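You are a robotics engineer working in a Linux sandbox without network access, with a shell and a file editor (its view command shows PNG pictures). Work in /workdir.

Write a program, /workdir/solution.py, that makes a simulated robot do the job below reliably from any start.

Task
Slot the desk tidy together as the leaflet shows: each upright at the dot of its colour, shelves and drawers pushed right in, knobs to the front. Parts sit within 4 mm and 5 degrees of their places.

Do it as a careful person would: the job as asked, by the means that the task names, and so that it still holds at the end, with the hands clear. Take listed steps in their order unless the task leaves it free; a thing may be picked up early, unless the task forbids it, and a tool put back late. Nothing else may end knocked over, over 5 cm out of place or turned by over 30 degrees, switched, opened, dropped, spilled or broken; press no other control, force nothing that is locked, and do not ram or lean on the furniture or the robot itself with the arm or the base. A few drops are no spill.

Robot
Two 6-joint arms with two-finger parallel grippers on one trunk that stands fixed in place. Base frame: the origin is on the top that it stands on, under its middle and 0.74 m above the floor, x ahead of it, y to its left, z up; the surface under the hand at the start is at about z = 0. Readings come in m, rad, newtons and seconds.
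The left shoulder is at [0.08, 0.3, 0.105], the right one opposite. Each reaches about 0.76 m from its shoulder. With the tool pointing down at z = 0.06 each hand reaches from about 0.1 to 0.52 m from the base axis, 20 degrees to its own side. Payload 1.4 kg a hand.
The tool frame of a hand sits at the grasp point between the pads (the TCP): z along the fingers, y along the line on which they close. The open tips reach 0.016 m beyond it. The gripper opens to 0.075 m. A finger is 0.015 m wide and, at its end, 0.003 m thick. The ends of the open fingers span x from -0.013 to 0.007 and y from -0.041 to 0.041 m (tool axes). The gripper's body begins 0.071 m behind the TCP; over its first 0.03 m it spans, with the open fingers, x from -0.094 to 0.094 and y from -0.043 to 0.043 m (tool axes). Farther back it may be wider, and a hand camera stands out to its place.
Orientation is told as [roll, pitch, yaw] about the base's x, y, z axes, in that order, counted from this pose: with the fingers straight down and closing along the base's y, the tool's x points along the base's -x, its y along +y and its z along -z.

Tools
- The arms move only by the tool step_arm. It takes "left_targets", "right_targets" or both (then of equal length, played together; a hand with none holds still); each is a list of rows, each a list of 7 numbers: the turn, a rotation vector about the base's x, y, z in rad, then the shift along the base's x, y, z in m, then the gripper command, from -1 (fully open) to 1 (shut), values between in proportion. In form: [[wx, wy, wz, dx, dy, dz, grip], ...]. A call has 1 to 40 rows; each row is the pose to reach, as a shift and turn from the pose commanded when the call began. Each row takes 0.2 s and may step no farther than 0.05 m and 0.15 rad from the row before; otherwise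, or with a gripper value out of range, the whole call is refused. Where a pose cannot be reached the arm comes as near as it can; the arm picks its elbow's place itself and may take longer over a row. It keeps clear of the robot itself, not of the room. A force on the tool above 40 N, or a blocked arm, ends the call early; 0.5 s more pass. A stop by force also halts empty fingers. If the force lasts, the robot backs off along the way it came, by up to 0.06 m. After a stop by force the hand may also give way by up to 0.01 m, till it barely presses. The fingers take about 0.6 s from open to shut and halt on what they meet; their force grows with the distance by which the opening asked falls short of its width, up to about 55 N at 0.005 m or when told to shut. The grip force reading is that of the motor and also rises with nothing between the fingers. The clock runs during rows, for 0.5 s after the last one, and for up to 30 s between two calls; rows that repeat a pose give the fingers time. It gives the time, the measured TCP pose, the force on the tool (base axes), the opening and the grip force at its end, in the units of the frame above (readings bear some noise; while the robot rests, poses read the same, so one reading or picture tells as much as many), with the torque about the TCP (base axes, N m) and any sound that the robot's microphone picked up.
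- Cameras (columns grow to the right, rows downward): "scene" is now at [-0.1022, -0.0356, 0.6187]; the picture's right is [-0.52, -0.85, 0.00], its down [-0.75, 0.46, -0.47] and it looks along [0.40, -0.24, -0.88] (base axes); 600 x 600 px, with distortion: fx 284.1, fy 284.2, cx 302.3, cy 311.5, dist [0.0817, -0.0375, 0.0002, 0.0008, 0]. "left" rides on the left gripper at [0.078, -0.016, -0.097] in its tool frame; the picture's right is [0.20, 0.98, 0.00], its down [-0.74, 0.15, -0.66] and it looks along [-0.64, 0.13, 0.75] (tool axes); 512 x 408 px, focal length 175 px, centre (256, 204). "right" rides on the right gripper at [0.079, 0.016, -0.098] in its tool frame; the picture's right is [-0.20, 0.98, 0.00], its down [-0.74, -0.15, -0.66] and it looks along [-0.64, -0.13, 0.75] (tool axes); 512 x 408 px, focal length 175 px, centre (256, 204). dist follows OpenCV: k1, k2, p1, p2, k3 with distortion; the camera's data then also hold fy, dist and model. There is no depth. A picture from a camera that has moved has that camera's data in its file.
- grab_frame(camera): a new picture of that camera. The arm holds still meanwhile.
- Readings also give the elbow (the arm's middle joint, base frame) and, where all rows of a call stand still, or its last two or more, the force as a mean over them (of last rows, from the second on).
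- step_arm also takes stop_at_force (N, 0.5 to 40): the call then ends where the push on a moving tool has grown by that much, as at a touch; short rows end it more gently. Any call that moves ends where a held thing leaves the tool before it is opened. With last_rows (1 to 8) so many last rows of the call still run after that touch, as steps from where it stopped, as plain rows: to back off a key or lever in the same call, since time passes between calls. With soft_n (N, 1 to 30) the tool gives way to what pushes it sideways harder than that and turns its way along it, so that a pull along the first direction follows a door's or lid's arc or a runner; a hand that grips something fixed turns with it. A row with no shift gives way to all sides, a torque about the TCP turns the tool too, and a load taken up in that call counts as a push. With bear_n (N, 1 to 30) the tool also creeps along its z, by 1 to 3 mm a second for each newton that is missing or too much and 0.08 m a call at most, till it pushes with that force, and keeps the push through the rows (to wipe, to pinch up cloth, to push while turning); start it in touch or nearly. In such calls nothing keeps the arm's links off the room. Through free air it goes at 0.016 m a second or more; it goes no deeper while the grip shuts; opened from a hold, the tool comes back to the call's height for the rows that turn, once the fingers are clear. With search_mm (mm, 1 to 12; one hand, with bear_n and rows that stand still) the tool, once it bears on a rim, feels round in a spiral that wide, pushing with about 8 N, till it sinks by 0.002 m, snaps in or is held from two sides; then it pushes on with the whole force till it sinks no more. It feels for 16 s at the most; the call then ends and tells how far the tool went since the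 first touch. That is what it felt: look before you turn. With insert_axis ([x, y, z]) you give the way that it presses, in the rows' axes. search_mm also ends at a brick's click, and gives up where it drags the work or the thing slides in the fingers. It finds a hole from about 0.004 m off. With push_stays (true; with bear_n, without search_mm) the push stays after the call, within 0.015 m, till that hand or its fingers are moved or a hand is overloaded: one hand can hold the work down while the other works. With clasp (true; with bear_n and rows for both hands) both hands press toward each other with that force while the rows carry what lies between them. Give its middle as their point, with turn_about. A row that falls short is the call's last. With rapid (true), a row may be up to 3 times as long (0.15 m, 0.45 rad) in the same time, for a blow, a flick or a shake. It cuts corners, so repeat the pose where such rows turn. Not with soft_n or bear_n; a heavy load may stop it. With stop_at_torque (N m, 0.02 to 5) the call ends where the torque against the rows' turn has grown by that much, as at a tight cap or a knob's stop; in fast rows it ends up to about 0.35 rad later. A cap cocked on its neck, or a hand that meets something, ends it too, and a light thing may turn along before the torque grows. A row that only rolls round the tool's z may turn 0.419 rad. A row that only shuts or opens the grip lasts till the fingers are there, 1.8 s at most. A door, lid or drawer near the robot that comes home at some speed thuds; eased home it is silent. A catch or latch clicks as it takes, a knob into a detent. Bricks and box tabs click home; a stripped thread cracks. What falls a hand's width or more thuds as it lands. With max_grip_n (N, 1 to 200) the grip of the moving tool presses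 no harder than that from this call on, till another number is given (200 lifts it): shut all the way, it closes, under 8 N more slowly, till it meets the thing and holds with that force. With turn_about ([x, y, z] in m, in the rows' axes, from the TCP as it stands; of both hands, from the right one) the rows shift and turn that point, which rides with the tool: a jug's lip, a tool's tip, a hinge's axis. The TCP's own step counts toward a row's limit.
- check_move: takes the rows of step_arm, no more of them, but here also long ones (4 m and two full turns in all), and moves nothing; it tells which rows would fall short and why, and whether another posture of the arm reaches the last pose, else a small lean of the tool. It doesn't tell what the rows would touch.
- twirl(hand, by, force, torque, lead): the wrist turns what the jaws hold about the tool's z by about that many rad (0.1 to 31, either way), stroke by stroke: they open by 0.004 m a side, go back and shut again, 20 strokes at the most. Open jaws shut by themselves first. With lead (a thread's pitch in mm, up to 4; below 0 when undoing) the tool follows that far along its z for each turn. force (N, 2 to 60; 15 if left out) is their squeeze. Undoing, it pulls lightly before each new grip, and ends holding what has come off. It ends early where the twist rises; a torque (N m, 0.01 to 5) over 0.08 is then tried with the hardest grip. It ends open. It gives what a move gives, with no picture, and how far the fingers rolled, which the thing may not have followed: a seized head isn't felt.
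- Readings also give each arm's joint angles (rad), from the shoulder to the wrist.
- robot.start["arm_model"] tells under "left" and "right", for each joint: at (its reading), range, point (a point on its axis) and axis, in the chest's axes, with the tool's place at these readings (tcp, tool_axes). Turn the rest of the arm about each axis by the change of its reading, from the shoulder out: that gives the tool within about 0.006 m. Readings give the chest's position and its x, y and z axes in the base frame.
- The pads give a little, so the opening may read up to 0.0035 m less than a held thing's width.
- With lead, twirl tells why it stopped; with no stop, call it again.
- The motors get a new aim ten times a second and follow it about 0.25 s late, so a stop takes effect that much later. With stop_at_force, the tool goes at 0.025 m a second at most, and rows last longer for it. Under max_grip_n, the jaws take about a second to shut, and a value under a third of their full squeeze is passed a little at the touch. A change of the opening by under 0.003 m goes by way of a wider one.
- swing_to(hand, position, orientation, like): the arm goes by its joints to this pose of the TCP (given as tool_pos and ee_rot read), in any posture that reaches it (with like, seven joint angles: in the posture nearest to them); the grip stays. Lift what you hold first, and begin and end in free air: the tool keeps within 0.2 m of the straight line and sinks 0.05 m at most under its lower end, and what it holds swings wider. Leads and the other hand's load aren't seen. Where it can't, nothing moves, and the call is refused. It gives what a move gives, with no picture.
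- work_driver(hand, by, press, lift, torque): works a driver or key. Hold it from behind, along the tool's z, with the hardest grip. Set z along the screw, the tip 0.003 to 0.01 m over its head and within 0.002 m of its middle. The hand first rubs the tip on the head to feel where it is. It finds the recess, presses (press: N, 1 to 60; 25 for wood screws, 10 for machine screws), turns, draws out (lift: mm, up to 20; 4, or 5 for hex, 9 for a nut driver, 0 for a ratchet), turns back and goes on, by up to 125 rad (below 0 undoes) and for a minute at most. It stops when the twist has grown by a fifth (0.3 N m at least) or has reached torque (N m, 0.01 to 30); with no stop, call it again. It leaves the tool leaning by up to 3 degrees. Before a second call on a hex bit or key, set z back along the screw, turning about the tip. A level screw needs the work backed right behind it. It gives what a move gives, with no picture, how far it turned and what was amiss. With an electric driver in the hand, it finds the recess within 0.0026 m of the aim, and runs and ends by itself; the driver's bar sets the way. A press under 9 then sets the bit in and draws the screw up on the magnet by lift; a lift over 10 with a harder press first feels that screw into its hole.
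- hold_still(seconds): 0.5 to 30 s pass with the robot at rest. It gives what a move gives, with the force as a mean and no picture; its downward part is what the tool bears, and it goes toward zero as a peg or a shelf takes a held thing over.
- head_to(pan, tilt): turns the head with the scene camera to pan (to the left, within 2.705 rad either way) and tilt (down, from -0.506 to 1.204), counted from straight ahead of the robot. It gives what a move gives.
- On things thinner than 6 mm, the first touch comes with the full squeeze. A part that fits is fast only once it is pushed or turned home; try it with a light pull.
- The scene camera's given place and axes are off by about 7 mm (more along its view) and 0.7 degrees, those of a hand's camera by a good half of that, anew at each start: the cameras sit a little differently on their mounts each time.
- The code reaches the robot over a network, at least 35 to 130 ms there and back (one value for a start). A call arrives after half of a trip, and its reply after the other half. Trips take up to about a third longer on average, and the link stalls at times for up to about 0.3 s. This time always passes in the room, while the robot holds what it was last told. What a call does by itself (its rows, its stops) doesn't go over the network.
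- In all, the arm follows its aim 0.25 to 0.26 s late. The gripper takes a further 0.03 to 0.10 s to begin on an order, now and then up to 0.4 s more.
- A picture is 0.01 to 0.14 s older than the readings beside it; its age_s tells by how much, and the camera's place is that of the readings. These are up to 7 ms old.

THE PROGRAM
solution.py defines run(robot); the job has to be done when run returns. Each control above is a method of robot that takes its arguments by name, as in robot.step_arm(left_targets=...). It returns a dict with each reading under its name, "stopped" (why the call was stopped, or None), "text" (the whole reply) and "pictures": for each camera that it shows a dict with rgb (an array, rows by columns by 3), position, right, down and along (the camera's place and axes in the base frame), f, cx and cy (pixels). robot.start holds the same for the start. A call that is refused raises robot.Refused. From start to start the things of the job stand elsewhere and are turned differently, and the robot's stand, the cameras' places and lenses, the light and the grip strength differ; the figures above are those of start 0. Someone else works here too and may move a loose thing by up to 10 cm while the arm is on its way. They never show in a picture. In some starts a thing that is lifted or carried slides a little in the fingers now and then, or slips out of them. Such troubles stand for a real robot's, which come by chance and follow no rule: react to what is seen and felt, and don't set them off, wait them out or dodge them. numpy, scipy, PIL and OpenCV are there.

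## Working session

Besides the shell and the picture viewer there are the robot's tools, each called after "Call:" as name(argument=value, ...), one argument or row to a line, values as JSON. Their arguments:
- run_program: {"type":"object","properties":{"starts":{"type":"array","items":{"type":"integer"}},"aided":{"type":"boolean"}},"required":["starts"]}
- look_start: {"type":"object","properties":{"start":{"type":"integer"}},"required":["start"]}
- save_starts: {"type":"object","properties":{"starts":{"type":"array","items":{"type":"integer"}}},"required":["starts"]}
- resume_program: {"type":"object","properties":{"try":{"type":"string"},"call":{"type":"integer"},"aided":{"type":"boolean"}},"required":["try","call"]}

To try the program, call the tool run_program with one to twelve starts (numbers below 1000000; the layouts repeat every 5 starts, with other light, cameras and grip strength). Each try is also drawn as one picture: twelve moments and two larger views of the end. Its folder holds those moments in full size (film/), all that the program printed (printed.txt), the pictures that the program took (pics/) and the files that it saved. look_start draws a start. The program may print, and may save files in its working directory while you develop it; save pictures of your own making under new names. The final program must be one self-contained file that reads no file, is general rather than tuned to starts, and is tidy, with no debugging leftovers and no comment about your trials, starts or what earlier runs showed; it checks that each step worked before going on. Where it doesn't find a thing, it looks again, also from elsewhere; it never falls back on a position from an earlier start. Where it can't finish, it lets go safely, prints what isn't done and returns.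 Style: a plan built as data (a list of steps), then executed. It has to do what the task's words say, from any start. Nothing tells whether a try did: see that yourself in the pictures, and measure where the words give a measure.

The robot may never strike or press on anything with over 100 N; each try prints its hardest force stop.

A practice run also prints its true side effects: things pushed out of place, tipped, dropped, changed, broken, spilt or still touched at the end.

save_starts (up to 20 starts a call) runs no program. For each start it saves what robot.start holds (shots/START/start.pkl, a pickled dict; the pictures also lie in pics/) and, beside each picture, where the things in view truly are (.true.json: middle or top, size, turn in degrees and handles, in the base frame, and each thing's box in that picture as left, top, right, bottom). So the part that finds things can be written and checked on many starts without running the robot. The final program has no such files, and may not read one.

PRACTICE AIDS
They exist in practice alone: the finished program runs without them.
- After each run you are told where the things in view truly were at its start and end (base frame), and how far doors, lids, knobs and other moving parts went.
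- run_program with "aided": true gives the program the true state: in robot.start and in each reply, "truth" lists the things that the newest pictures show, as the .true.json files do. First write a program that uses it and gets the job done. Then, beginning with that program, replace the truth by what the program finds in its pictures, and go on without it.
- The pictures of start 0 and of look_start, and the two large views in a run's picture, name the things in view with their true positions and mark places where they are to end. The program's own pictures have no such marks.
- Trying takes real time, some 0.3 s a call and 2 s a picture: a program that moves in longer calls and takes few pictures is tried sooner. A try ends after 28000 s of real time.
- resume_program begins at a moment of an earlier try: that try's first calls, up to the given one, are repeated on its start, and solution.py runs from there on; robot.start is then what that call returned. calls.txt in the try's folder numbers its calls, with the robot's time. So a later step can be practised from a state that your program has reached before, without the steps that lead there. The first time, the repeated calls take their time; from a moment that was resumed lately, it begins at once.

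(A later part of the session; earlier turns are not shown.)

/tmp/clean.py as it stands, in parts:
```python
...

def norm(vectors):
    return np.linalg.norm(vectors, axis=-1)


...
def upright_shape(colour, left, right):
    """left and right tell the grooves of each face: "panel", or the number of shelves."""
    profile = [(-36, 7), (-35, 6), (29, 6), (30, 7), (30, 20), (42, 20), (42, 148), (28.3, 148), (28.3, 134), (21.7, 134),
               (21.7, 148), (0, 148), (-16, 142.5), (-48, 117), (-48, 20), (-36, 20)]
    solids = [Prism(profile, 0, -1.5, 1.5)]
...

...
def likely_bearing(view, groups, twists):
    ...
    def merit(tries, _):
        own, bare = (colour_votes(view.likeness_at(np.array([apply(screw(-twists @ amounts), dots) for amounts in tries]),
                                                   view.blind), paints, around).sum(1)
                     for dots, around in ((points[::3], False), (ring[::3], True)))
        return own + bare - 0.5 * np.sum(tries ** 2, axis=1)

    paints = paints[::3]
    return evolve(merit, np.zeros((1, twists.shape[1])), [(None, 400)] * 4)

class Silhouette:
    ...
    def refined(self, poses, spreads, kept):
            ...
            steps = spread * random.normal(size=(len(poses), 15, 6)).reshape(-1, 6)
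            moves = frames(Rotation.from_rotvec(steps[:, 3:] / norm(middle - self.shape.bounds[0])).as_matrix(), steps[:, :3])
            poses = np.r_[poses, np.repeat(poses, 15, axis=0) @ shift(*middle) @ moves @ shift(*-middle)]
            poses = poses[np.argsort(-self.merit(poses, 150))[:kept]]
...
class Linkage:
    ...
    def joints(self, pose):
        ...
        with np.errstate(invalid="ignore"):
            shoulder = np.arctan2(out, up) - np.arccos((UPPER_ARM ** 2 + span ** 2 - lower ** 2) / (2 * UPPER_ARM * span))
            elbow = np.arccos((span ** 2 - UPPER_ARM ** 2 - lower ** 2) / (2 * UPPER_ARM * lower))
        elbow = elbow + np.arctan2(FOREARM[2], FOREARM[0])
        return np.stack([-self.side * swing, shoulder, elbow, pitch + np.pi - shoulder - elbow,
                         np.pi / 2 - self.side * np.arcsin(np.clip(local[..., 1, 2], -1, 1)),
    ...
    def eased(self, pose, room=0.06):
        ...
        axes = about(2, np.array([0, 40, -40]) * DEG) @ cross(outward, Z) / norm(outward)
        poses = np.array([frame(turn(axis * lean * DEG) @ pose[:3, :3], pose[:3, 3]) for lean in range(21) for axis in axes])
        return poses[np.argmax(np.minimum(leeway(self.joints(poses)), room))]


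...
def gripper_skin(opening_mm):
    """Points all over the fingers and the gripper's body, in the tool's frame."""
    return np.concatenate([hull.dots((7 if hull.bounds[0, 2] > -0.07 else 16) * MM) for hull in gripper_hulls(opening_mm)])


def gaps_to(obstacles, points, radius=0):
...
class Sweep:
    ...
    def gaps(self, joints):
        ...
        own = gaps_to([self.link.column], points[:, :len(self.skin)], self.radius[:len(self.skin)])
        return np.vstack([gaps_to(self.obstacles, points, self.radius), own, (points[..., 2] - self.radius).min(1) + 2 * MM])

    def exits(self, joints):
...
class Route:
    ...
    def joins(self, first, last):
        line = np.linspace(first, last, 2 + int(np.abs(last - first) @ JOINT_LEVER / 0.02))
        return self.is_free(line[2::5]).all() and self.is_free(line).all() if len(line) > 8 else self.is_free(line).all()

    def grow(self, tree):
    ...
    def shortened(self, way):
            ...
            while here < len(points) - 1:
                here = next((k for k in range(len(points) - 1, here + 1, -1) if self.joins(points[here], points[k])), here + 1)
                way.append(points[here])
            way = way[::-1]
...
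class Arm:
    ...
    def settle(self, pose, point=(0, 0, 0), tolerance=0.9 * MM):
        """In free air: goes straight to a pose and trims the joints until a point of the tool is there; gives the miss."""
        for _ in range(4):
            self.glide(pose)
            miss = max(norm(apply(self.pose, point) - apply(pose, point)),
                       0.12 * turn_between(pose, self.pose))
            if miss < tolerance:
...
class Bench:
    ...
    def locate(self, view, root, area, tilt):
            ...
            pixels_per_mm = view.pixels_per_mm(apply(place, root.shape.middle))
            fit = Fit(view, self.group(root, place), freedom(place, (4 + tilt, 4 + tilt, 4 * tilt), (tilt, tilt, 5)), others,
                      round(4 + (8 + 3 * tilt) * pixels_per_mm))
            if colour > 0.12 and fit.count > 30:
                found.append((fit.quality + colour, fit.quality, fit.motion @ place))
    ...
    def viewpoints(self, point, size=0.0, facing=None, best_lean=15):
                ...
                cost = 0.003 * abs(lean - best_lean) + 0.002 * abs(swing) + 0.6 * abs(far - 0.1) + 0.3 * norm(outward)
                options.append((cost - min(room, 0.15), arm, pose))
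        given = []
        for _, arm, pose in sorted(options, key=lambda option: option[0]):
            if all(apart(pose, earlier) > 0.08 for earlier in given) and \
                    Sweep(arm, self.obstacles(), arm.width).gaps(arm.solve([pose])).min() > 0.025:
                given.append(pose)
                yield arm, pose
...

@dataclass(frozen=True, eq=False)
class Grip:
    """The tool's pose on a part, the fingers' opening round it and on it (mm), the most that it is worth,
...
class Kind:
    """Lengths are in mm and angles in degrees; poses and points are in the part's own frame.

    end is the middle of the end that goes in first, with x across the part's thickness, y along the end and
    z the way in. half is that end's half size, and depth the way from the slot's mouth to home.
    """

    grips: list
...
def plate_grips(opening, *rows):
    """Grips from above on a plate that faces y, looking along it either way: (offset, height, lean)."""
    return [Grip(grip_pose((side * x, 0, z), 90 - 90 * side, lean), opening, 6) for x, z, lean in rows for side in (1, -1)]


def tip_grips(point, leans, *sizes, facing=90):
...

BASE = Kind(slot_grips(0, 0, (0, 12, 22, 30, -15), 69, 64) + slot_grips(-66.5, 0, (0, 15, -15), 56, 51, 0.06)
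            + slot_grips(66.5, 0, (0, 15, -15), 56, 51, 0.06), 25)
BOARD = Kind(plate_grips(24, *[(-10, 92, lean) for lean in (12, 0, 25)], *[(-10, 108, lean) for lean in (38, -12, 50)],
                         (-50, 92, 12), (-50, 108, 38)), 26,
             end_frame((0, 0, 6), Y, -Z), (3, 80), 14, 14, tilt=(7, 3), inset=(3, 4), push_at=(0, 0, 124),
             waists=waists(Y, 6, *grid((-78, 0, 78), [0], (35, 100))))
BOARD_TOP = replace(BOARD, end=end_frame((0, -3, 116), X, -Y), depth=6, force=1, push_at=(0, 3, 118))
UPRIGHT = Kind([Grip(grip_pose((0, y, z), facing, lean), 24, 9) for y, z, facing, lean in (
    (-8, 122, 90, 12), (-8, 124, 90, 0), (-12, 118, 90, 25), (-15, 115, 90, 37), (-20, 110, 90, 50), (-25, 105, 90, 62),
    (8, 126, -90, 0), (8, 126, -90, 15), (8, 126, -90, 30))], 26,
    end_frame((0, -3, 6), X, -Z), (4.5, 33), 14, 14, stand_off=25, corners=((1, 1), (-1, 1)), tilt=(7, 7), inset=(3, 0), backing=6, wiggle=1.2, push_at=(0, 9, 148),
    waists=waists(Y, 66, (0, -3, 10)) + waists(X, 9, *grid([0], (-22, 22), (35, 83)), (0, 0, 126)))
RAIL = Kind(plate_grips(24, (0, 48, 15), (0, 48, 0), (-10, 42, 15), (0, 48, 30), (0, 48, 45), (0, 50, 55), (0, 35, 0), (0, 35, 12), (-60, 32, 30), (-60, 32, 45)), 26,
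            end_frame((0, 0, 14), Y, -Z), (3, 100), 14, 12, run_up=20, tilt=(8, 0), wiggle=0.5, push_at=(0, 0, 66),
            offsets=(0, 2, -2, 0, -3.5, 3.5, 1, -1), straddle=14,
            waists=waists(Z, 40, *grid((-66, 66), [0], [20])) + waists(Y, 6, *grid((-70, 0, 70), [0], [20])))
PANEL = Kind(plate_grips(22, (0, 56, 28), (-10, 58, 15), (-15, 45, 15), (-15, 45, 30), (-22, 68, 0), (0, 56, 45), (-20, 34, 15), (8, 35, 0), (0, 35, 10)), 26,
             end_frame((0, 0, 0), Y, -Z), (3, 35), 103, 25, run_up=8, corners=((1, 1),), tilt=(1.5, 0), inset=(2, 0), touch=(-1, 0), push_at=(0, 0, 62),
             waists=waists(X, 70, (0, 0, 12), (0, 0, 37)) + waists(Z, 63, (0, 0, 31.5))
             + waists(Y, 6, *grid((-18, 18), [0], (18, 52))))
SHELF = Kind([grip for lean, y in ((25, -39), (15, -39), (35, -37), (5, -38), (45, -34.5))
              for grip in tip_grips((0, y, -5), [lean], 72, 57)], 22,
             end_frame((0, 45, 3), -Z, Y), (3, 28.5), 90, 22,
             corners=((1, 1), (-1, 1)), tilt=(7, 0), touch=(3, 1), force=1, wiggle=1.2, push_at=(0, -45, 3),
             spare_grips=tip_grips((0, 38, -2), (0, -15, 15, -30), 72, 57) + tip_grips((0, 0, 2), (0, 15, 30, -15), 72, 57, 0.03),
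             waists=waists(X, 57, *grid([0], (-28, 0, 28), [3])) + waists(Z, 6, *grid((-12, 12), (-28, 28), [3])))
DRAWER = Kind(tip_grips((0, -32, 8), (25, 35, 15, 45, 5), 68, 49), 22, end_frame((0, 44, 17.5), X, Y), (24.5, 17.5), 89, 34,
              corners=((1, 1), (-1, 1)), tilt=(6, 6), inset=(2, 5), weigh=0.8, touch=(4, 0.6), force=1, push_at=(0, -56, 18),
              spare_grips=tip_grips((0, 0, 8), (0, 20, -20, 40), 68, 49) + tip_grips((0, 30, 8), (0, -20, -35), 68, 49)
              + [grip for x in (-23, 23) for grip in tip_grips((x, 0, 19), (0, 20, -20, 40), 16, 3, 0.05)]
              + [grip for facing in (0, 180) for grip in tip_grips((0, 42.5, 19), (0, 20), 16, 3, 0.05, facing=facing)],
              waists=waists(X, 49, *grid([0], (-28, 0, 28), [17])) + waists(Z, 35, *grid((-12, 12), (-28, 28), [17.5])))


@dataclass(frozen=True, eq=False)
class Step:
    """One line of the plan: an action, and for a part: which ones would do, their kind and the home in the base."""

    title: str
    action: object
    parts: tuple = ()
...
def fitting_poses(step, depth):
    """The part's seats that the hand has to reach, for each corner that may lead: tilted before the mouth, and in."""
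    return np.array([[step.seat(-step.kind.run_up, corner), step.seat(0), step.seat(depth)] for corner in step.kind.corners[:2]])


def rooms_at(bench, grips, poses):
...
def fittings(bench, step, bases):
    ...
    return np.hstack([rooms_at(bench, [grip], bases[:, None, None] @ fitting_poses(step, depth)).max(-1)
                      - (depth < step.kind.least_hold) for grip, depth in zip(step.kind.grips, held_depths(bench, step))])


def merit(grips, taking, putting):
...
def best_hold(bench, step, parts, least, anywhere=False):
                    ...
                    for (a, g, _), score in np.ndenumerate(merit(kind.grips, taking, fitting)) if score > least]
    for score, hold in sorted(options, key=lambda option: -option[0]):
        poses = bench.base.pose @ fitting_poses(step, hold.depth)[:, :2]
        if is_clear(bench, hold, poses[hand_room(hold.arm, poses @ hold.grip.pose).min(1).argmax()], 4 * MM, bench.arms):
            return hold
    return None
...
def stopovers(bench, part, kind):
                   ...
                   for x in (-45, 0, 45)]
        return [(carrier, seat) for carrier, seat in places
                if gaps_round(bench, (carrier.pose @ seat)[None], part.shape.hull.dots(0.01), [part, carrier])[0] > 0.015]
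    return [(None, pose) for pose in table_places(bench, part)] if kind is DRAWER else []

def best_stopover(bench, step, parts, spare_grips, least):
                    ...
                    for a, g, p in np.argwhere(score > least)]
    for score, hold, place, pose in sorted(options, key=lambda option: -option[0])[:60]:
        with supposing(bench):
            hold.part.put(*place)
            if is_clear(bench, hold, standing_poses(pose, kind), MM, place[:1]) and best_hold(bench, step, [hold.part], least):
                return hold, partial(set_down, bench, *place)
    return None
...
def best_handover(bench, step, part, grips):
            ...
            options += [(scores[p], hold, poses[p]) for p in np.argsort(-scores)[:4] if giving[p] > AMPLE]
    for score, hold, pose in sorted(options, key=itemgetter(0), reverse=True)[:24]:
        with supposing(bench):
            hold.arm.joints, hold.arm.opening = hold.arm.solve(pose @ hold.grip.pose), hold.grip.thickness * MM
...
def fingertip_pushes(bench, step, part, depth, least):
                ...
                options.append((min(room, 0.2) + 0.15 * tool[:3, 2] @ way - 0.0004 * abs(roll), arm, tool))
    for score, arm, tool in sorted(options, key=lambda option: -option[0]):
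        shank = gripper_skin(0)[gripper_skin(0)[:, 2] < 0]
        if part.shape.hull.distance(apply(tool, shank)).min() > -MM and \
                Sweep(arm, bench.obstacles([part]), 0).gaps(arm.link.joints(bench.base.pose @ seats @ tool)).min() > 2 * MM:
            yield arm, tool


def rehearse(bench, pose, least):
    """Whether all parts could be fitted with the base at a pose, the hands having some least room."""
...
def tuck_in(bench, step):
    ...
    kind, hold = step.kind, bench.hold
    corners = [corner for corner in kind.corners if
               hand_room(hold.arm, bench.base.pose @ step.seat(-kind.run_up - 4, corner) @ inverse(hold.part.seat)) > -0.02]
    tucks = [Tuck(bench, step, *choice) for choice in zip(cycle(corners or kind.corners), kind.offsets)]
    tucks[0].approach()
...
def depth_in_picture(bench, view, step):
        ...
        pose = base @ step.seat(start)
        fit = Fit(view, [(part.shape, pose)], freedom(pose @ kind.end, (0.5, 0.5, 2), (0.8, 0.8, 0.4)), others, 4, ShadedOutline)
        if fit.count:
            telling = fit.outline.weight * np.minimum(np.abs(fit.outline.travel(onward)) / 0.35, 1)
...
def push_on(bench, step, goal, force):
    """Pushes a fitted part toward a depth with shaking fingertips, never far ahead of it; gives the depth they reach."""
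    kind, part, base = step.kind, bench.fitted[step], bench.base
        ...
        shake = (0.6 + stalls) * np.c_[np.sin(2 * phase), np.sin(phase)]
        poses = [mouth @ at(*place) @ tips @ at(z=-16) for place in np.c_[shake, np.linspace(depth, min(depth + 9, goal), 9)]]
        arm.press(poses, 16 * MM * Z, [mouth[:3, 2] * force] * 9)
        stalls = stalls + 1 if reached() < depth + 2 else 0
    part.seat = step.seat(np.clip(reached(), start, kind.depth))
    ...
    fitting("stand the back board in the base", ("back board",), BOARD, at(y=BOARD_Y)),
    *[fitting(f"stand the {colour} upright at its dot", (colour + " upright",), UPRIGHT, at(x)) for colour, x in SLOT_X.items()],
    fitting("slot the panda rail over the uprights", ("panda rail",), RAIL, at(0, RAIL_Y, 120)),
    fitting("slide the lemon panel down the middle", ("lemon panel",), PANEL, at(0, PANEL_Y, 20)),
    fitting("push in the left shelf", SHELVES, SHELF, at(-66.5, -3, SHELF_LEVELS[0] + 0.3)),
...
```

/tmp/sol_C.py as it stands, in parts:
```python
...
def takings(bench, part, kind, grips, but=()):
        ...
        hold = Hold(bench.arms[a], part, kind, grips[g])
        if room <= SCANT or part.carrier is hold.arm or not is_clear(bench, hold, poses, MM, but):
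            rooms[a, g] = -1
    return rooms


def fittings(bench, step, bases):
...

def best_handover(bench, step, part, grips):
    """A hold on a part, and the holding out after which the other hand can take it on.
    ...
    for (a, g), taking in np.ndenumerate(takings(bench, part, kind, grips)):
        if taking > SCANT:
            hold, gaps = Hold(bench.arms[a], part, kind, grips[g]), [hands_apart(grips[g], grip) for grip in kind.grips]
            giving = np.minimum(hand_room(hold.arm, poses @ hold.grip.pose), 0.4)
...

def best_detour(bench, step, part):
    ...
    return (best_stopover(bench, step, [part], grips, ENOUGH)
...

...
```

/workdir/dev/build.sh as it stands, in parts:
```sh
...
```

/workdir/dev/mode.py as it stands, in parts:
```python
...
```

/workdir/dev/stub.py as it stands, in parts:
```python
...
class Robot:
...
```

```bash
cd /workdir/dev; cat > p_tmp.py <<'EOF'
from ed import edit
edit('src/c_parts.py',
("""(42, 148), (28.3, 148), (28.3, 134), (21.7, 134),
               (21.7, 148), (0, 148),""","""(42, 148), (28.3, 148), (28.3, 134),
               (21.7, 134), (21.7, 148), (0, 148),"""))
edit('src/d_vision.py',
("""        own, bare = (colour_votes(view.likeness_at(np.array([apply(screw(-twists @ amounts), dots) for amounts in tries]),
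                                                   view.blind), paints, around).sum(1)
                     for dots, around in ((points[::3], False), (ring[::3], True)))
        return own + bare - 0.5 * np.sum(tries ** 2, axis=1)

    paints = paints[::3]
""","""        motions = np.array([screw(-twists @ amounts) for amounts in tries])
        own, bare = (colour_votes(view.likeness_at(apply_each(motions, dots), view.blind), paints[::3], around).sum(1)
                     for dots, around in ((points[::3], False), (ring[::3], True)))
        return own + bare - 0.5 * np.sum(tries ** 2, axis=1)

"""),
("""            moves = frames(Rotation.from_rotvec(steps[:, 3:] / norm(middle - self.shape.bounds[0])).as_matrix(), steps[:, :3])
""","""            turns = Rotation.from_rotvec(steps[:, 3:] / norm(middle - self.shape.bounds[0]))
            moves = frames(turns.as_matrix(), steps[:, :3])
"""))
edit('src/e_kin.py',
("""            shoulder = np.arctan2(out, up) - np.arccos((UPPER_ARM ** 2 + span ** 2 - lower ** 2) / (2 * UPPER_ARM * span))
            elbow = np.arccos((span ** 2 - UPPER_ARM ** 2 - lower ** 2) / (2 * UPPER_ARM * lower))
        elbow = elbow + np.arctan2(FOREARM[2], FOREARM[0])
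""","""            raised = np.arccos((UPPER_ARM ** 2 + span ** 2 - lower ** 2) / (2 * UPPER_ARM * span))
            bent = np.arccos((span ** 2 - UPPER_ARM ** 2 - lower ** 2) / (2 * UPPER_ARM * lower))
        shoulder, elbow = np.arctan2(out, up) - raised, bent + np.arctan2(FOREARM[2], FOREARM[0])
"""),
("""        poses = np.array([frame(turn(axis * lean * DEG) @ pose[:3, :3], pose[:3, 3]) for lean in range(21) for axis in axes])
""","""        poses = np.array([frame(turn(axis * lean * DEG) @ pose[:3, :3], pose[:3, 3])
                          for lean in range(21) for axis in axes])
"""))
edit('src/f_room.py',
("""    return np.concatenate([hull.dots((7 if hull.bounds[0, 2] > -0.07 else 16) * MM) for hull in gripper_hulls(opening_mm)])
""","""    return np.concatenate([hull.dots((7 if hull.bounds[0, 2] > -0.07 else 16) * MM)
                           for hull in gripper_hulls(opening_mm)])
"""),
("""        return np.vstack([gaps_to(self.obstacles, points, self.radius), own, (points[..., 2] - self.radius).min(1) + 2 * MM])
""","""        table = (points[..., 2] - self.radius).min(1) + 2 * MM
        return np.vstack([gaps_to(self.obstacles, points, self.radius), own, table])
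"""),
("""        return self.is_free(line[2::5]).all() and self.is_free(line).all() if len(line) > 8 else self.is_free(line).all()
""","""        return (len(line) <= 8 or self.is_free(line[2::5]).all()) and self.is_free(line).all()
"""),
("""                here = next((k for k in range(len(points) - 1, here + 1, -1) if self.joins(points[here], points[k])), here + 1)
""","""                farther = range(len(points) - 1, here + 1, -1)
                here = next((k for k in farther if self.joins(points[here], points[k])), here + 1)
"""))
edit('src/g_arm.py',
('''"""In free air: goes straight to a pose and trims the joints until a point of the tool is there; gives the miss."""''',
 '''"""In free air: goes straight to a pose, and again until a point of the tool is there; gives the miss."""'''),
("""            miss = max(norm(apply(self.pose, point) - apply(pose, point)),
                       0.12 * turn_between(pose, self.pose))""","""            miss = max(norm(apply(self.pose, point) - apply(pose, point)), 0.12 * turn_between(pose, self.pose))"""))
edit('src/h_bench.py',
("""            fit = Fit(view, self.group(root, place), freedom(place, (4 + tilt, 4 + tilt, 4 * tilt), (tilt, tilt, 5)), others,
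                      round(4 + (8 + 3 * tilt) * pixels_per_mm))
""","""            twists = freedom(place, (4 + tilt, 4 + tilt, 4 * tilt), (tilt, tilt, 5))
            fit = Fit(view, self.group(root, place), twists, others, round(4 + (8 + 3 * tilt) * pixels_per_mm))
"""))
import re
p='/workdir/src/j_kinds.py'; s=open(p).read()
a=s.index('BASE = Kind('); b=s.index('@dataclass(frozen=True, eq=False)\nclass Step')
s=s[:a]+'''BASE = Kind(
    grips=slot_grips(0, 0, (0, 12, 22, 30, -15), 69, 64) + slot_grips(-66.5, 0, (0, 15, -15), 56, 51, 0.06)
    + slot_grips(66.5, 0, (0, 15, -15), 56, 51, 0.06),
    lift=25)

BOARD = Kind(
    grips=plate_grips(24, (-10, 92, 12), (-10, 92, 0), (-10, 92, 25), (-10, 108, 38), (-10, 108, -12), (-10, 108, 50),
                      (-50, 92, 12), (-50, 108, 38)),
    lift=26, end=end_frame((0, 0, 6), Y, -Z), half=(3, 80), depth=14, least_hold=14, tilt=(7, 3), inset=(3, 4),
    push_at=(0, 0, 124), waists=waists(Y, 6, *grid((-78, 0, 78), [0], (35, 100))))

BOARD_TOP = replace(BOARD, end=end_frame((0, -3, 116), X, -Y), depth=6, force=1, push_at=(0, 3, 118))

UPRIGHT = Kind(
    grips=[Grip(grip_pose((0, y, z), facing, lean), 24, 9) for y, z, facing, lean in (
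        (-8, 122, 90, 12), (-8, 124, 90, 0), (-12, 118, 90, 25), (-15, 115, 90, 37), (-20, 110, 90, 50),
        (-25, 105, 90, 62), (8, 126, -90, 0), (8, 126, -90, 15), (8, 126, -90, 30))],
    lift=26, end=end_frame((0, -3, 6), X, -Z), half=(4.5, 33), depth=14, least_hold=14, stand_off=25,
    corners=((1, 1), (-1, 1)), tilt=(7, 7), backing=6, wiggle=1.2, push_at=(0, 9, 148),
    waists=waists(Y, 66, (0, -3, 10)) + waists(X, 9, *grid([0], (-22, 22), (35, 83)), (0, 0, 126)))

RAIL = Kind(
    grips=plate_grips(24, (0, 48, 15), (0, 48, 0), (-10, 42, 15), (0, 48, 30), (0, 48, 45), (0, 50, 55), (0, 35, 0),
                      (0, 35, 12), (-60, 32, 30), (-60, 32, 45)),
    lift=26, end=end_frame((0, 0, 14), Y, -Z), half=(3, 100), depth=14, least_hold=12, run_up=20, tilt=(8, 0),
    wiggle=0.5, push_at=(0, 0, 66), offsets=(0, 2, -2, 0, -3.5, 3.5, 1, -1), straddle=14,
    waists=waists(Z, 40, *grid((-66, 66), [0], [20])) + waists(Y, 6, *grid((-70, 0, 70), [0], [20])))

PANEL = Kind(
    grips=plate_grips(22, (0, 56, 28), (-10, 58, 15), (-15, 45, 15), (-15, 45, 30), (-22, 68, 0), (0, 56, 45),
                      (-20, 34, 15), (8, 35, 0), (0, 35, 10)),
    lift=26, end=end_frame((0, 0, 0), Y, -Z), half=(3, 35), depth=103, least_hold=25, run_up=8, corners=((1, 1),),
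    tilt=(1.5, 0), inset=(2, 0), touch=(-1, 0), push_at=(0, 0, 62),
    waists=waists(X, 70, (0, 0, 12), (0, 0, 37)) + waists(Z, 63, (0, 0, 31.5))
    + waists(Y, 6, *grid((-18, 18), [0], (18, 52))))

SHELF = Kind(
    grips=[grip for lean, y in ((25, -39), (15, -39), (35, -37), (5, -38), (45, -34.5))
           for grip in tip_grips((0, y, -5), [lean], 72, 57)],
    lift=22, end=end_frame((0, 45, 3), -Z, Y), half=(3, 28.5), depth=90, least_hold=22, corners=((1, 1), (-1, 1)),
    tilt=(7, 0), touch=(3, 1), force=1, wiggle=1.2, push_at=(0, -45, 3),
    spare_grips=tip_grips((0, 38, -2), (0, -15, 15, -30), 72, 57)
    + tip_grips((0, 0, 2), (0, 15, 30, -15), 72, 57, 0.03),
    waists=waists(X, 57, *grid([0], (-28, 0, 28), [3])) + waists(Z, 6, *grid((-12, 12), (-28, 28), [3])))

DRAWER = Kind(
    grips=tip_grips((0, -32, 8), (25, 35, 15, 45, 5), 68, 49),
    lift=22, end=end_frame((0, 44, 17.5), X, Y), half=(24.5, 17.5), depth=89, least_hold=34, corners=((1, 1), (-1, 1)),
    tilt=(6, 6), inset=(2, 5), weigh=0.8, touch=(4, 0.6), force=1, push_at=(0, -56, 18),
    spare_grips=tip_grips((0, 0, 8), (0, 20, -20, 40), 68, 49) + tip_grips((0, 30, 8), (0, -20, -35), 68, 49)
    + [grip for x in (-23, 23) for grip in tip_grips((x, 0, 19), (0, 20, -20, 40), 16, 3, 0.05)]
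    + [grip for facing in (0, 180) for grip in tip_grips((0, 42.5, 19), (0, 20), 16, 3, 0.05, facing=facing)],
    waists=waists(X, 49, *grid([0], (-28, 0, 28), [17])) + waists(Z, 35, *grid((-12, 12), (-28, 28), [17.5])))


'''+s[b:]
open(p,'w').write(s)
edit('src/j_kinds.py',
("""    return [Grip(grip_pose((side * x, 0, z), 90 - 90 * side, lean), opening, 6) for x, z, lean in rows for side in (1, -1)]
""","""    return [Grip(grip_pose((side * x, 0, z), 90 - 90 * side, lean), opening, 6)
            for x, z, lean in rows for side in (1, -1)]
"""),
('''    """Lengths are in mm and angles in degrees; poses and points are in the part's own frame.

    end is the middle of the end that goes in first, with x across the part's thickness, y along the end and
    z the way in. half is that end's half size, and depth the way from the slot's mouth to home.
    """
''','''    """Lengths are in mm, angles in degrees and forces in N; poses and points are in the part's own frame.

    grips serve for fitting the part, spare_grips and waists only for moving it; lift takes it out of its holder.
    end is the middle of the end that goes in first, with x across the part's thickness, y along the end and
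    z the way in. half is that end's half size, depth the way from the slot's mouth to home, and least_hold
    how far it has to be in before it is let go. push_at is where the fingertips push it home.
    The rest tells a Tuck how to go about it: which corners may lead, how the part is tilted and set in from
    the walls, from how far it comes, how it touches and pushes, and how it is shifted in each new try.
    """
'''))
edit('src/k_choose.py',
("""    return np.array([[step.seat(-step.kind.run_up, corner), step.seat(0), step.seat(depth)] for corner in step.kind.corners[:2]])
""","""    return np.array([[step.seat(-step.kind.run_up, corner), step.seat(0), step.seat(depth)]
                     for corner in step.kind.corners[:2]])
"""),
("""                      - (depth < step.kind.least_hold) for grip, depth in zip(step.kind.grips, held_depths(bench, step))])
""","""                      - (depth < step.kind.least_hold)
                      for grip, depth in zip(step.kind.grips, held_depths(bench, step))])
"""),
("""        if is_clear(bench, hold, poses[hand_room(hold.arm, poses @ hold.grip.pose).min(1).argmax()], 4 * MM, bench.arms):
""","""        roomiest = poses[hand_room(hold.arm, poses @ hold.grip.pose).min(1).argmax()]
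        if is_clear(bench, hold, roomiest, 4 * MM, bench.arms):
"""),
("""        return [(carrier, seat) for carrier, seat in places
                if gaps_round(bench, (carrier.pose @ seat)[None], part.shape.hull.dots(0.01), [part, carrier])[0] > 0.015]
""","""        points = part.shape.hull.dots(0.01)
        return [(carrier, seat) for carrier, seat in places
                if gaps_round(bench, (carrier.pose @ seat)[None], points, [part, carrier])[0] > 0.015]
"""),
("""            if is_clear(bench, hold, standing_poses(pose, kind), MM, place[:1]) and best_hold(bench, step, [hold.part], least):
""","""            if (is_clear(bench, hold, standing_poses(pose, kind), MM, place[:1])
                    and best_hold(bench, step, [hold.part], least)):
"""),
("""    for score, arm, tool in sorted(options, key=lambda option: -option[0]):
        shank = gripper_skin(0)[gripper_skin(0)[:, 2] < 0]
        if part.shape.hull.distance(apply(tool, shank)).min() > -MM and \\
                Sweep(arm, bench.obstacles([part]), 0).gaps(arm.link.joints(bench.base.pose @ seats @ tool)).min() > 2 * MM:
            debug("push", arm.hand, round(score, 2), tool[:3, 2], tool[:3, 0])
""","""    shank = gripper_skin(0)[gripper_skin(0)[:, 2] < 0]
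    for arm, tool in best_first(options):
        joints = arm.link.joints(bench.base.pose @ seats @ tool)
        if (part.shape.hull.distance(apply(tool, shank)).min() > -MM
                and Sweep(arm, bench.obstacles([part]), 0).gaps(joints).min() > 2 * MM):
            debug("push", arm.hand, tool[:3, 2], tool[:3, 0])
"""),
("""    for score, hold in sorted(options, key=lambda option: -option[0]):
""","""    for hold, in best_first(options):
"""),
(""", hold.depth, round(score, 2))""",""", hold.depth)"""),
("""    for score, hold, place, pose in sorted(options, key=lambda option: -option[0])[:60]:
""","""    for hold, place, pose in best_first(options)[:60]:
"""),
("""debug("stopover", hold.part.name, hold.arm.hand, round(score, 2), tw(pose))""","""debug("stopover", hold.part.name, hold.arm.hand, tw(pose))"""),
("""    for score, hold, pose in sorted(options, key=itemgetter(0), reverse=True)[:24]:
""","""    for hold, pose in best_first(options)[:24]:
"""),
("""hold.arm.hand, round(score, 2), tw(pose), "grip",""","""hold.arm.hand, tw(pose), "grip","""),
)
edit('src/k_choose.py',("    for hold, in best_first(options):\n","    for (hold,) in best_first(options):\n"))
edit('src/a_geom.py',("""def norm(vectors):""",'''def best_first(options):
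    """Options that each begin with a score: sorted by it, and without it."""
    return [option[1:] for option in sorted(options, key=lambda option: -option[0])]


def norm(vectors):'''))
edit('src/h_bench.py',
("""                options.append((cost - min(room, 0.15), arm, pose))
""","""                options.append((min(room, 0.15) - cost, arm, pose))
"""),
("""        for _, arm, pose in sorted(options, key=lambda option: option[0]):
            if all(apart(pose, earlier) > 0.08 for earlier in given) and \\
                    Sweep(arm, self.obstacles(), arm.width).gaps(arm.solve([pose])).min() > 0.025:
""","""        for arm, pose in best_first(options):
            if (all(apart(pose, earlier) > 0.08 for earlier in given)
                    and Sweep(arm, self.obstacles(), arm.width).gaps(arm.solve([pose])).min() > 0.025):
"""))
edit('src/m_tuck.py',
("""    corners = [corner for corner in kind.corners if
               hand_room(hold.arm, bench.base.pose @ step.seat(-kind.run_up - 4, corner) @ inverse(hold.part.seat)) > -0.02]
""","""    seats = np.array([step.seat(-kind.run_up - 4, corner) for corner in kind.corners])
    rooms = hand_room(hold.arm, bench.base.pose @ seats @ inverse(hold.part.seat))
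    corners = [corner for corner, room in zip(kind.corners, rooms) if room > -0.02]
"""),
("""        fit = Fit(view, [(part.shape, pose)], freedom(pose @ kind.end, (0.5, 0.5, 2), (0.8, 0.8, 0.4)), others, 4, ShadedOutline)
""","""        twists = freedom(pose @ kind.end, (0.5, 0.5, 2), (0.8, 0.8, 0.4))
        fit = Fit(view, [(part.shape, pose)], twists, others, 4, ShadedOutline)
"""),
('''"""Pushes a fitted part toward a depth with shaking fingertips, never far ahead of it; gives the depth they reach."""''',
 '''"""Pushes a fitted part toward a depth in short stretches, with shaking fingertips; gives the depth they reach."""'''),
("""        poses = [mouth @ at(*place) @ tips @ at(z=-16) for place in np.c_[shake, np.linspace(depth, min(depth + 9, goal), 9)]]
        arm.press(poses, 16 * MM * Z, [mouth[:3, 2] * force] * 9)
""","""        places = np.c_[shake, np.linspace(depth, min(depth + 9, goal), 9)]
        arm.press([mouth @ at(*place) @ tips @ at(z=-16) for place in places], 16 * MM * Z, [mouth[:3, 2] * force] * 9)
"""))
edit('src/n_run.py',
("""    *[fitting(f"stand the {colour} upright at its dot", (colour + " upright",), UPRIGHT, at(x)) for colour, x in SLOT_X.items()],
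""","""    *[fitting(f"stand the {colour} upright at its dot", (colour + " upright",), UPRIGHT, at(x))
      for colour, x in SLOT_X.items()],
"""))
EOF
python3 p_tmp.py; cd ..; python3 dev/final.py /tmp/clean.py; awk 'length>120 {print FILENAME": "FNR": "$0}' /tmp/clean.py; grep -n "lambda entry\|itemgetter\|lambda option" src/*.py | cut -c1-150; cat /tmp/stubC.txt; grep -E "^C |Trying" /tmp/s2.txt /tmp/s3.txt | cut -c1-170
```

```text
2843 lines; 0 longer than 120
src/a_geom.py:5:from operator import itemgetter
src/a_geom.py:114:    return [option[1:] for option in sorted(options, key=lambda option: -option[0])]
src/d_vision.py:148:    return sorted(places, key=lambda entry: -entry[0])[:count]
src/d_vision.py:415:    best = max(map(judged, [before, *silhouette.likely_poses(area)]), key=itemgetter(0))[2]
src/d_vision.py:416:    return max(map(judged, shape.flips(best)), key=itemgetter(0))[1:]
src/h_bench.py:193:        _, quality, pose = max(found, key=lambda entry: entry[0])
src/l_handle.py:38:    quality, pose = max(fits, key=lambda entry: entry[0])
--- 2: poses tried 1
  42.0 base pose [325.   102.84  -0.     0.     0.   -67.5 ] 0.01 [0.2  0.15 0.15 0.23 0.23 0.2  0.18 0.2  0.21 0.21 0.12 0.16 0.22]
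 134.0 route failed 0.025 [[0.01 0.01]] [71, 362] [ 1.64 -0.37  2.3   1.28  2.65  1.64] [1.44 0.3  1.83 0.06 2.47 0.63]
cpu 62.96602654457092 sim 3083.1999999999794 looks 415 calls 995
--- 3: poses tried 1
  41.8 base pose [325.   156.89  -0.     0.     0.   -37.5 ] 0.012 [0.18 0.2  0.11 0.23 0.23 0.22 0.2  0.12 0.23 0.15 0.13 0.16 0.25]
cpu 64.05007696151733 sim 3049.5999999999835 looks 415 calls 924
/tmp/s2.txt:C 0 ok 42
/tmp/s2.txt:C 1 ok 65
/tmp/s2.txt:C 2 ok 113
/tmp/s2.txt:Trying again to stand the red upright at its dot: dropped.
/tmp/s2.txt:C 3 ok 362
/tmp/s2.txt:Trying again to stand the yellow upright at its dot: dropped.
/tmp/s2.txt:Trying again to stand the yellow upright at its dot: the yellow upright is not between the fingers.
/tmp/s2.txt:Trying again to stand the yellow upright at its dot: the yellow upright is not between the fingers.
/tmp/s2.txt:C 4 FAILED no hand can bring the yellow upright to its place 597
/tmp/s2.txt:Trying again to stand the green upright at its dot: dropped.
/tmp/s2.txt:Trying again to stand the green upright at its dot: the green upright is not between the fingers.
/tmp/s2.txt:C 5 ok 947
/tmp/s2.txt:Trying again to stand the blue upright at its dot: dropped.
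/tmp/s2.txt:C 6 ok 1179
/tmp/s2.txt:Trying again to slot the panda rail over the uprights: dropped.
/tmp/s2.txt:Trying again to slot the panda rail over the uprights: no hand can bring the panda rail to its place.
/tmp/s2.txt:C 7 ok 1403
/tmp/s2.txt:Trying again to slide the lemon panel down the middle: dropped.
/tmp/s2.txt:C 8 ok 1614
/tmp/s2.txt:Trying again to push in the left shelf: dropped.
/tmp/s2.txt:C 9 ok 1839
/tmp/s2.txt:Trying again to push in the lower right shelf: dropped.
/tmp/s2.txt:C 10 ok 2049
/tmp/s2.txt:Trying again to push in the upper right shelf: dropped.
/tmp/s2.txt:C 11 ok 2236
/tmp/s2.txt:Trying again to push in the pink drawer: dropped.
/tmp/s2.txt:Trying again to push in the pink drawer: the pink drawer is not between the fingers.
/tmp/s2.txt:Trying again to push in the pink drawer: the pink drawer is not between the fingers.
/tmp/s2.txt:C 12 ok 2603
/tmp/s2.txt:Trying again to push in the mint drawer: dropped.
/tmp/s2.txt:C 13 ok 2862
/tmp/s2.txt:Trying again to push in the purple drawer: dropped.
/tmp/s2.txt:Trying again to push in the purple drawer: the purple drawer is not between the fingers.
/tmp/s2.txt:C 14 ok 3083
/tmp/s3.txt:C 0 ok 42
/tmp/s3.txt:C 1 ok 65
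/tmp/s3.txt:C 2 ok 113
/tmp/s3.txt:Trying again to stand the red upright at its dot: dropped.
/tmp/s3.txt:C 3 ok 343
/tmp/s3.txt:Trying again to stand the yellow upright at its dot: dropped.
/tmp/s3.txt:Trying again to stand the yellow upright at its dot: the yellow upright is not between the fingers.
/tmp/s3.txt:Trying again to stand the yellow upright at its dot: the yellow upright is not between the fingers.
/tmp/s3.txt:C 4 ok 673
/tmp/s3.txt:Trying again to stand the green upright at its dot: dropped.
/tmp/s3.txt:Trying again to stand the green upright at its dot: no hand can bring the green upright to its place.
/tmp/s3.txt:C 5 ok 932
/tmp/s3.txt:Trying again to stand the blue upright at its dot: dropped.
/tmp/s3.txt:Trying again to stand the blue upright at its dot: no hand can bring the blue upright to its place.
/tmp/s3.txt:C 6 ok 1243
/tmp/s3.txt:Trying again to slot the panda rail over the uprights: dropped.
/tmp/s3.txt:Trying again to slot the panda rail over the uprights: no hand can bring the panda rail to its place.
/tmp/s3.txt:Trying again to slot the panda rail over the uprights: no hand can bring the panda rail to its place.
/tmp/s3.txt:C 7 FAILED no hand can bring the panda rail to its place 1375
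/tmp/s3.txt:Trying again to slide the lemon panel down the middle: dropped.
/tmp/s3.txt:Trying again to slide the lemon panel down the middle: the right arm cannot reach there.
/tmp/s3.txt:Trying again to slide the lemon panel down the middle: the right arm cannot reach there.
/tmp/s3.txt:C 8 FAILED the right arm cannot reach there 1589
/tmp/s3.txt:Trying again to push in the left shelf: dropped.
/tmp/s3.txt:C 9 ok 1851
/tmp/s3.txt:Trying again to push in the lower right shelf: dropped.
/tmp/s3.txt:C 10 ok 2083
/tmp/s3.txt:Trying again to push in the upper right shelf: no hand can bring the shelf 1 to its place.
/tmp/s3.txt:Trying again to push in the upper right shelf: no hand can bring the shelf 1 to its place.
/tmp/s3.txt:Trying again to push in the upper right shelf: dropped.
/tmp/s3.txt:C 11 ok 2451
/tmp/s3.txt:Trying again to push in the pink drawer: dropped.
/tmp/s3.txt:C 12 ok 2667
/tmp/s3.txt:Trying again to push in the mint drawer: dropped.
/tmp/s3.txt:C 13 ok 2847
/tmp/s3.txt:Trying again to push in the purple drawer: dropped.
/tmp/s3.txt:C 14 ok 3050
```

```bash
cd /workdir; awk '/STEP 4 /,/STEP 5 /' /tmp/s2.txt | grep -vE "settle|find |offsets|learn|travel|zones|  held|refit|bearing" | cut -c1-190 | head -40; echo ......; awk '/STEP 8 /,/STEP 9 /' /tmp/s3.txt | grep -vE "settle|find |offsets|learn|zones|  held|refit|bearing" | cut -c1-190 | head -60
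```

```text
 361.8 STEP 4 stand the yellow upright at its dot 
 361.8 hold stand the yellow upright at its dot yellow upright right 2 14 0.15
 376.8 gripped yellow upright [ 0.12  0.13 -0.03 -0.05  0.04  0.  ] 0.008300000000000024
 383.2 DROP 0.18 [ 302.8  -154.21  220.4    -1.19  135.76    0.09]
Trying again to stand the yellow upright at its dot: dropped.
 386.8 TROUBLE dropped
 495.2 FALLEN yellow upright 0.9 [ 251.79 -487.38    4.5   115.84   21.34 -115.93] [ 0.18 -0.51  0.  ]
 501.8 hold stand the yellow upright at its dot yellow upright left 0 14 0.2
 501.8 handover yellow upright right 0.21 [244.13 -80.23 196.56 -38.88  21.69  96.17] grip [-13.    -3.    10.   127.28   0.   127.28] 66
 516.8 gripped yellow upright [-0.14  0.07 -0.01  0.   -0.   -0.03] 0.07109999999999955
 516.8 grip 0.07109999999999955
Trying again to stand the yellow upright at its dot: the yellow upright is not between the fingers.
 516.8 TROUBLE the yellow upright is not between the fingers
 541.8 FALLEN yellow upright 0.9 [ 246.84 -575.54    4.5  -118.45  -17.04 -118.54] [ 0.32 -0.55  0.  ]
 548.6 hold stand the yellow upright at its dot yellow upright left 0 14 0.25
 548.6 handover yellow upright right 0.22 [391.19 -10.77 194.61  13.9  -50.87 -64.82] grip [ 13.  -3.  10.  -0. -90.  -0.] 66
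 564.4 gripped yellow upright [ 0.1  -0.05 -0.01 -0.    0.   -0.02] 0.07069999999999957
 564.4 grip 0.07069999999999957
Trying again to stand the yellow upright at its dot: the yellow upright is not between the fingers.
 564.4 TROUBLE the yellow upright is not between the fingers
 592.0 FALLEN yellow upright 0.9 [ 318.42 -699.06    4.5  -102.59   39.64  102.67] [ 0.26 -0.65  0.  ]
C 4 FAILED no hand can bring the yellow upright to its place 597
 597.2 FAILED no hand can bring the yellow upright to its place
 597.2 STEP 5 stand the green upright at its dot 
......
1375.0 STEP 8 slide the lemon panel down the middle 
1375.0 hold slide the lemon panel down the middle lemon panel left 2 84 0.2
1376.2 travel left 0.025 2 0.81 [-0.29  0.28  1.46  1.48  1.32 -1.87]
1392.4 gripped lemon panel [-0.02 -0.07 -0.01 -0.    0.   -0.03] 0.005300000000000015
1395.2 travel left 0.025 3 0.57 [ 0.61  0.03  1.48  1.37  1.53 -0.04]
1398.4 DROP 0.21 [407.6  231.97 195.25  79.28 132.87   3.17]
Trying again to slide the lemon panel down the middle: dropped.
1402.0 TROUBLE dropped
1405.2 travel left 0.025 2 0.25 [-0.24  0.27  1.34  1.27  1.57  0.  ]
1409.6 travel left 0.025 2 0.24 [-0.24 -0.16  1.67  1.11  1.57 -0.  ]
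1413.0 travel left 0.025 2 0.3 [-0.24 -0.41  2.23  0.54  1.57  0.  ]
1416.8 travel left 0.025 2 0.38 [-0.3  -0.87  1.9  -0.5   1.57  0.  ]
1422.8 travel left 0.025 2 0.75 [-0.24  0.27  1.34  1.27  1.57 -0.  ]
1430.0 travel left 0.025 2 0.24 [-0.24 -0.16  1.67  1.11  1.57 -0.  ]
1433.4 travel left 0.025 2 0.3 [-0.24 -0.41  2.23  0.54  1.57 -0.  ]
1437.2 travel left 0.025 2 0.38 [-0.3  -0.87  1.9  -0.5   1.57  0.  ]
1443.2 travel left 0.025 2 0.68 [ 0.21 -0.01  1.42  1.21  1.57 -0.  ]
1449.8 travel left 0.025 2 0.24 [ 0.21 -0.45  1.74  1.07  1.57 -0.  ]
1453.2 travel left 0.025 2 0.32 [ 0.09  0.13  1.4   1.24  1.2  -0.74]
1457.2 FALLEN lemon panel 0.9 [ 296.3   602.47    3.    -13.25  120.6  -120.7 ] [0.3  0.57 0.  ]
1457.2 travel left 0.025 2 0.72 [-0.3  -0.87  1.9  -0.5   1.57  0.  ]
1464.2 hold slide the lemon panel down the middle lemon panel left 0 76 0.25
1464.2 handover lemon panel right 0.2 [360.37  -1.93 218.71  13.9  -50.87 -64.82] grip [  32.13    0.     23.85 -149.66   -0.    100.  ] 6
1464.2 handover lemon panel left 0.06 [ 236.97   -5.43  249.37   19.16   51.01 -167.98] grip [  5.85 -14.13  31.5  -88.74 -17.65  17.65] 63
1465.4 travel left 0.025 2 0.64 [-0.93  0.15  1.9   0.79  1.32 -0.67]
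1478.0 gripped lemon panel [ 0.02 -0.01 -0.01 -0.   -0.    0.  ] 0.06209999999999963
1480.8 travel left 0.025 3 0.84 [ 0.95 -0.49  2.05  0.43  1.52  1.07]
1489.4 hold slide the lemon panel down the middle lemon panel left 0 76 0.25
1489.4 handover lemon panel right 0.2 [360.37  -1.93 218.71  13.9  -50.87 -64.82] grip [  32.13    0.     23.85 -149.66   -0.    100.  ] 6
Trying again to slide the lemon panel down the middle: the right arm cannot reach there.
1490.6 TROUBLE the right arm cannot reach there
1490.6 travel left 0.025 3 0.84 [-0.89  0.23  1.9   0.7   1.33 -0.63]
1507.0 travel left 0.025 2 0.64 [-0.3  -0.87  1.9  -0.5   1.57  0.  ]
1514.4 hold slide the lemon panel down the middle lemon panel left 0 76 0.25
1514.4 handover lemon panel right 0.06 [360.37  -1.93 218.71  13.9  -50.87 -64.82] grip [  32.13    0.     23.85 -149.66   -0.    100.  ] 6
1514.4 handover lemon panel left 0.06 [ 236.97   -5.43  249.37   19.16   51.01 -167.98] grip [  5.85 -14.13  31.5  -88.74 -17.65  17.65] 63
1515.6 travel left 0.025 2 0.64 [-0.93  0.15  1.9   0.79  1.32 -0.67]
1528.2 gripped lemon panel [ 0.02 -0.01 -0.01 -0.   -0.    0.  ] 0.06209999999999963
1531.0 travel left 0.025 3 0.84 [ 0.95 -0.49  2.05  0.43  1.52  1.07]
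1539.6 hold slide the lemon panel down the middle lemon panel left 0 76 0.25
1539.6 handover lemon panel right 0.06 [360.37  -1.93 218.71  13.9  -50.87 -64.82] grip [  32.13    0.     23.85 -149.66   -0.    100.  ] 6
Trying again to slide the lemon panel down the middle: the right arm cannot reach there.
1539.6 TROUBLE the right arm cannot reach there
1539.6 travel left 0.025 3 0.84 [-0.89  0.23  1.9   0.7   1.33 -0.63]
1556.0 travel left 0.025 2 0.64 [-0.3  -0.87  1.9  -0.5   1.57  0.  ]
1563.4 hold slide the lemon panel down the middle lemon panel left 0 76 0.25
1563.4 handover lemon panel right 0.06 [360.37  -1.93 218.71  13.9  -50.87 -64.82] grip [  32.13    0.     23.85 -149.66   -0.    100.  ] 6
1563.4 handover lemon panel left 0.06 [ 236.97   -5.43  249.37   19.16   51.01 -167.98] grip [  5.85 -14.13  31.5  -88.74 -17.65  17.65] 63
1564.6 travel left 0.025 2 0.64 [-0.93  0.15  1.9   0.79  1.32 -0.67]
1577.2 gripped lemon panel [ 0.02 -0.01 -0.01 -0.   -0.    0.  ] 0.06209999999999963
1580.0 travel left 0.025 3 0.84 [ 0.95 -0.49  2.05  0.43  1.52  1.07]
1588.6 hold slide the lemon panel down the middle lemon panel left 0 76 0.25
1588.6 handover lemon panel right 0.06 [360.37  -1.93 218.71  13.9  -50.87 -64.82] grip [  32.13    0.     23.85 -149.66   -0.    100.  ] 6
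C 8 FAILED the right arm cannot reach there 1589
1588.6 FAILED the right arm cannot reach there
1588.6 travel left 0.025 3 0.84 [-0.89  0.23  1.9   0.7   1.33 -0.63]
1605.0 travel left 0.025 2 0.64 [-0.3  -0.87  1.9  -0.5   1.57  0.  ]
1612.4 STEP 9 push in the left shelf 
```

```bash
cd /workdir/dev; cat > p_tmp.py <<'EOF'
from ed import edit
edit('src/k_choose.py',
("""        if room <= SCANT or part.carrier is hold.arm or not is_clear(bench, hold, poses, MM, but):
            rooms[a, g] = -1
""","""        if room <= SCANT or part.carrier is hold.arm or not is_clear(bench, hold, poses, MM, but):
            rooms[a, g] = -1
        elif part.root.carrier is not None:
            rooms[a, g] = min(room, hand_room(hold.arm, over(hold, 35)) + 0.03)
"""),
("def best_handover(bench, step, part, grips):","def best_handover(bench, step, part, grips, least):"),
("        if taking > SCANT:\n","        if taking > least:\n"),
("def best_detour(bench, step, part):","def best_detour(bench, step, part, least):"),
("[*kind.grips, *kind.spare_grips, *grips]))","[*kind.grips, *kind.spare_grips, *grips], least))"),
("detours = (best_detour(bench, step, part) for","detours = (best_detour(bench, step, part, least) for"),
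)
edit('src/d_vision.py',("sorted(places, key=lambda entry: -entry[0])[:count]","sorted(places, key=itemgetter(0), reverse=True)[:count]"))
edit('src/h_bench.py',("max(found, key=lambda entry: entry[0])","max(found, key=itemgetter(0))"))
edit('src/l_handle.py',("max(fits, key=lambda entry: entry[0])","max(fits, key=itemgetter(0))"))
edit('dev/stub.py',("if 'upright' in t.name: ins=","if 'upright' in t.name and s.w[h]<.06: ins="))
EOF
python3 p_tmp.py; cd ..; dev/build.sh dev/e4.py dev/mode.py dev/e6.py; cp solution.py /tmp/sol_C.py; cd dev; SOL=/tmp/sol_C.py STARTS="2 3 4 6" ./stubs.sh;  grep -E "^C .*FAIL|Trying" /tmp/s[2346].txt | grep -v dropped | cut -c1-170
```

```text
--- 2: poses tried 1
  42.0 base pose [325.   102.84  -0.     0.     0.   -67.5 ] 0.01 [0.2  0.15 0.15 0.23 0.23 0.2  0.18 0.2  0.21 0.21 0.12 0.16 0.22]
 134.0 route failed 0.025 [[0.01 0.01]] [71, 362] [ 1.64 -0.37  2.3   1.28  2.65  1.64] [1.44 0.3  1.83 0.06 2.47 0.63]
cpu 52.64275336265564 sim 2749.599999999991 looks 375 calls 885
--- 3: poses tried 1
  41.8 base pose [325.   156.89  -0.     0.     0.   -37.5 ] 0.012 [0.18 0.2  0.11 0.23 0.23 0.22 0.2  0.12 0.23 0.15 0.13 0.16 0.25]
cpu 65.0168137550354 sim 2963.399999999985 looks 402 calls 976
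--- 4: poses tried 1
  43.4 base pose [370.   -30.87  -0.     0.     0.   -82.5 ] 0.018 [0.13 0.23 0.14 0.24 0.22 0.23 0.25 0.25 0.23 0.18 0.12 0.25 0.25]
cpu 53.61165976524353 sim 2577.3999999999933 looks 350 calls 846
--- 6: poses tried 1
  41.0 base pose [325.   104.84  -0.     0.     0.   -67.5 ] 0.022 [0.21 0.15 0.23 0.23 0.23 0.18 0.14 0.13 0.16 0.12 0.11 0.25 0.25]
cpu 55.925753593444824 sim 2827.599999999985 looks 358 calls 914
/tmp/s2.txt:Trying again to stand the green upright at its dot: no hand can bring the green upright to its place.
/tmp/s2.txt:Trying again to slot the panda rail over the uprights: no hand can bring the panda rail to its place.
/tmp/s2.txt:Trying again to push in the mint drawer: the mint drawer is not between the fingers.
/tmp/s2.txt:Trying again to push in the mint drawer: the mint drawer is not between the fingers.
/tmp/s2.txt:C 13 FAILED no hand can bring the mint drawer to its place 2567
/tmp/s2.txt:Trying again to push in the purple drawer: the purple drawer is not between the fingers.
/tmp/s3.txt:Trying again to slot the panda rail over the uprights: no hand can bring the panda rail to its place.
/tmp/s3.txt:Trying again to slot the panda rail over the uprights: no hand can bring the panda rail to its place.
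/tmp/s3.txt:Trying again to push in the pink drawer: the pink drawer is not between the fingers.
/tmp/s3.txt:Trying again to push in the pink drawer: the pink drawer is not between the fingers.
/tmp/s3.txt:C 12 FAILED the pink drawer cannot be taken up 2536
/tmp/s3.txt:Trying again to push in the purple drawer: the purple drawer is not between the fingers.
/tmp/s3.txt:Trying again to push in the purple drawer: the purple drawer is not between the fingers.
/tmp/s4.txt:Trying again to push in the mint drawer: the mint drawer is not between the fingers.
```

```bash
cd /workdir; echo "MODE, SEED = None, 0" > dev/mode.py; dev/build.sh dev/e4.py dev/mode.py dev/e6.py; rm -rf /tmp/src_025; cp -r src /tmp/src_025
```

```text
(no output)
```

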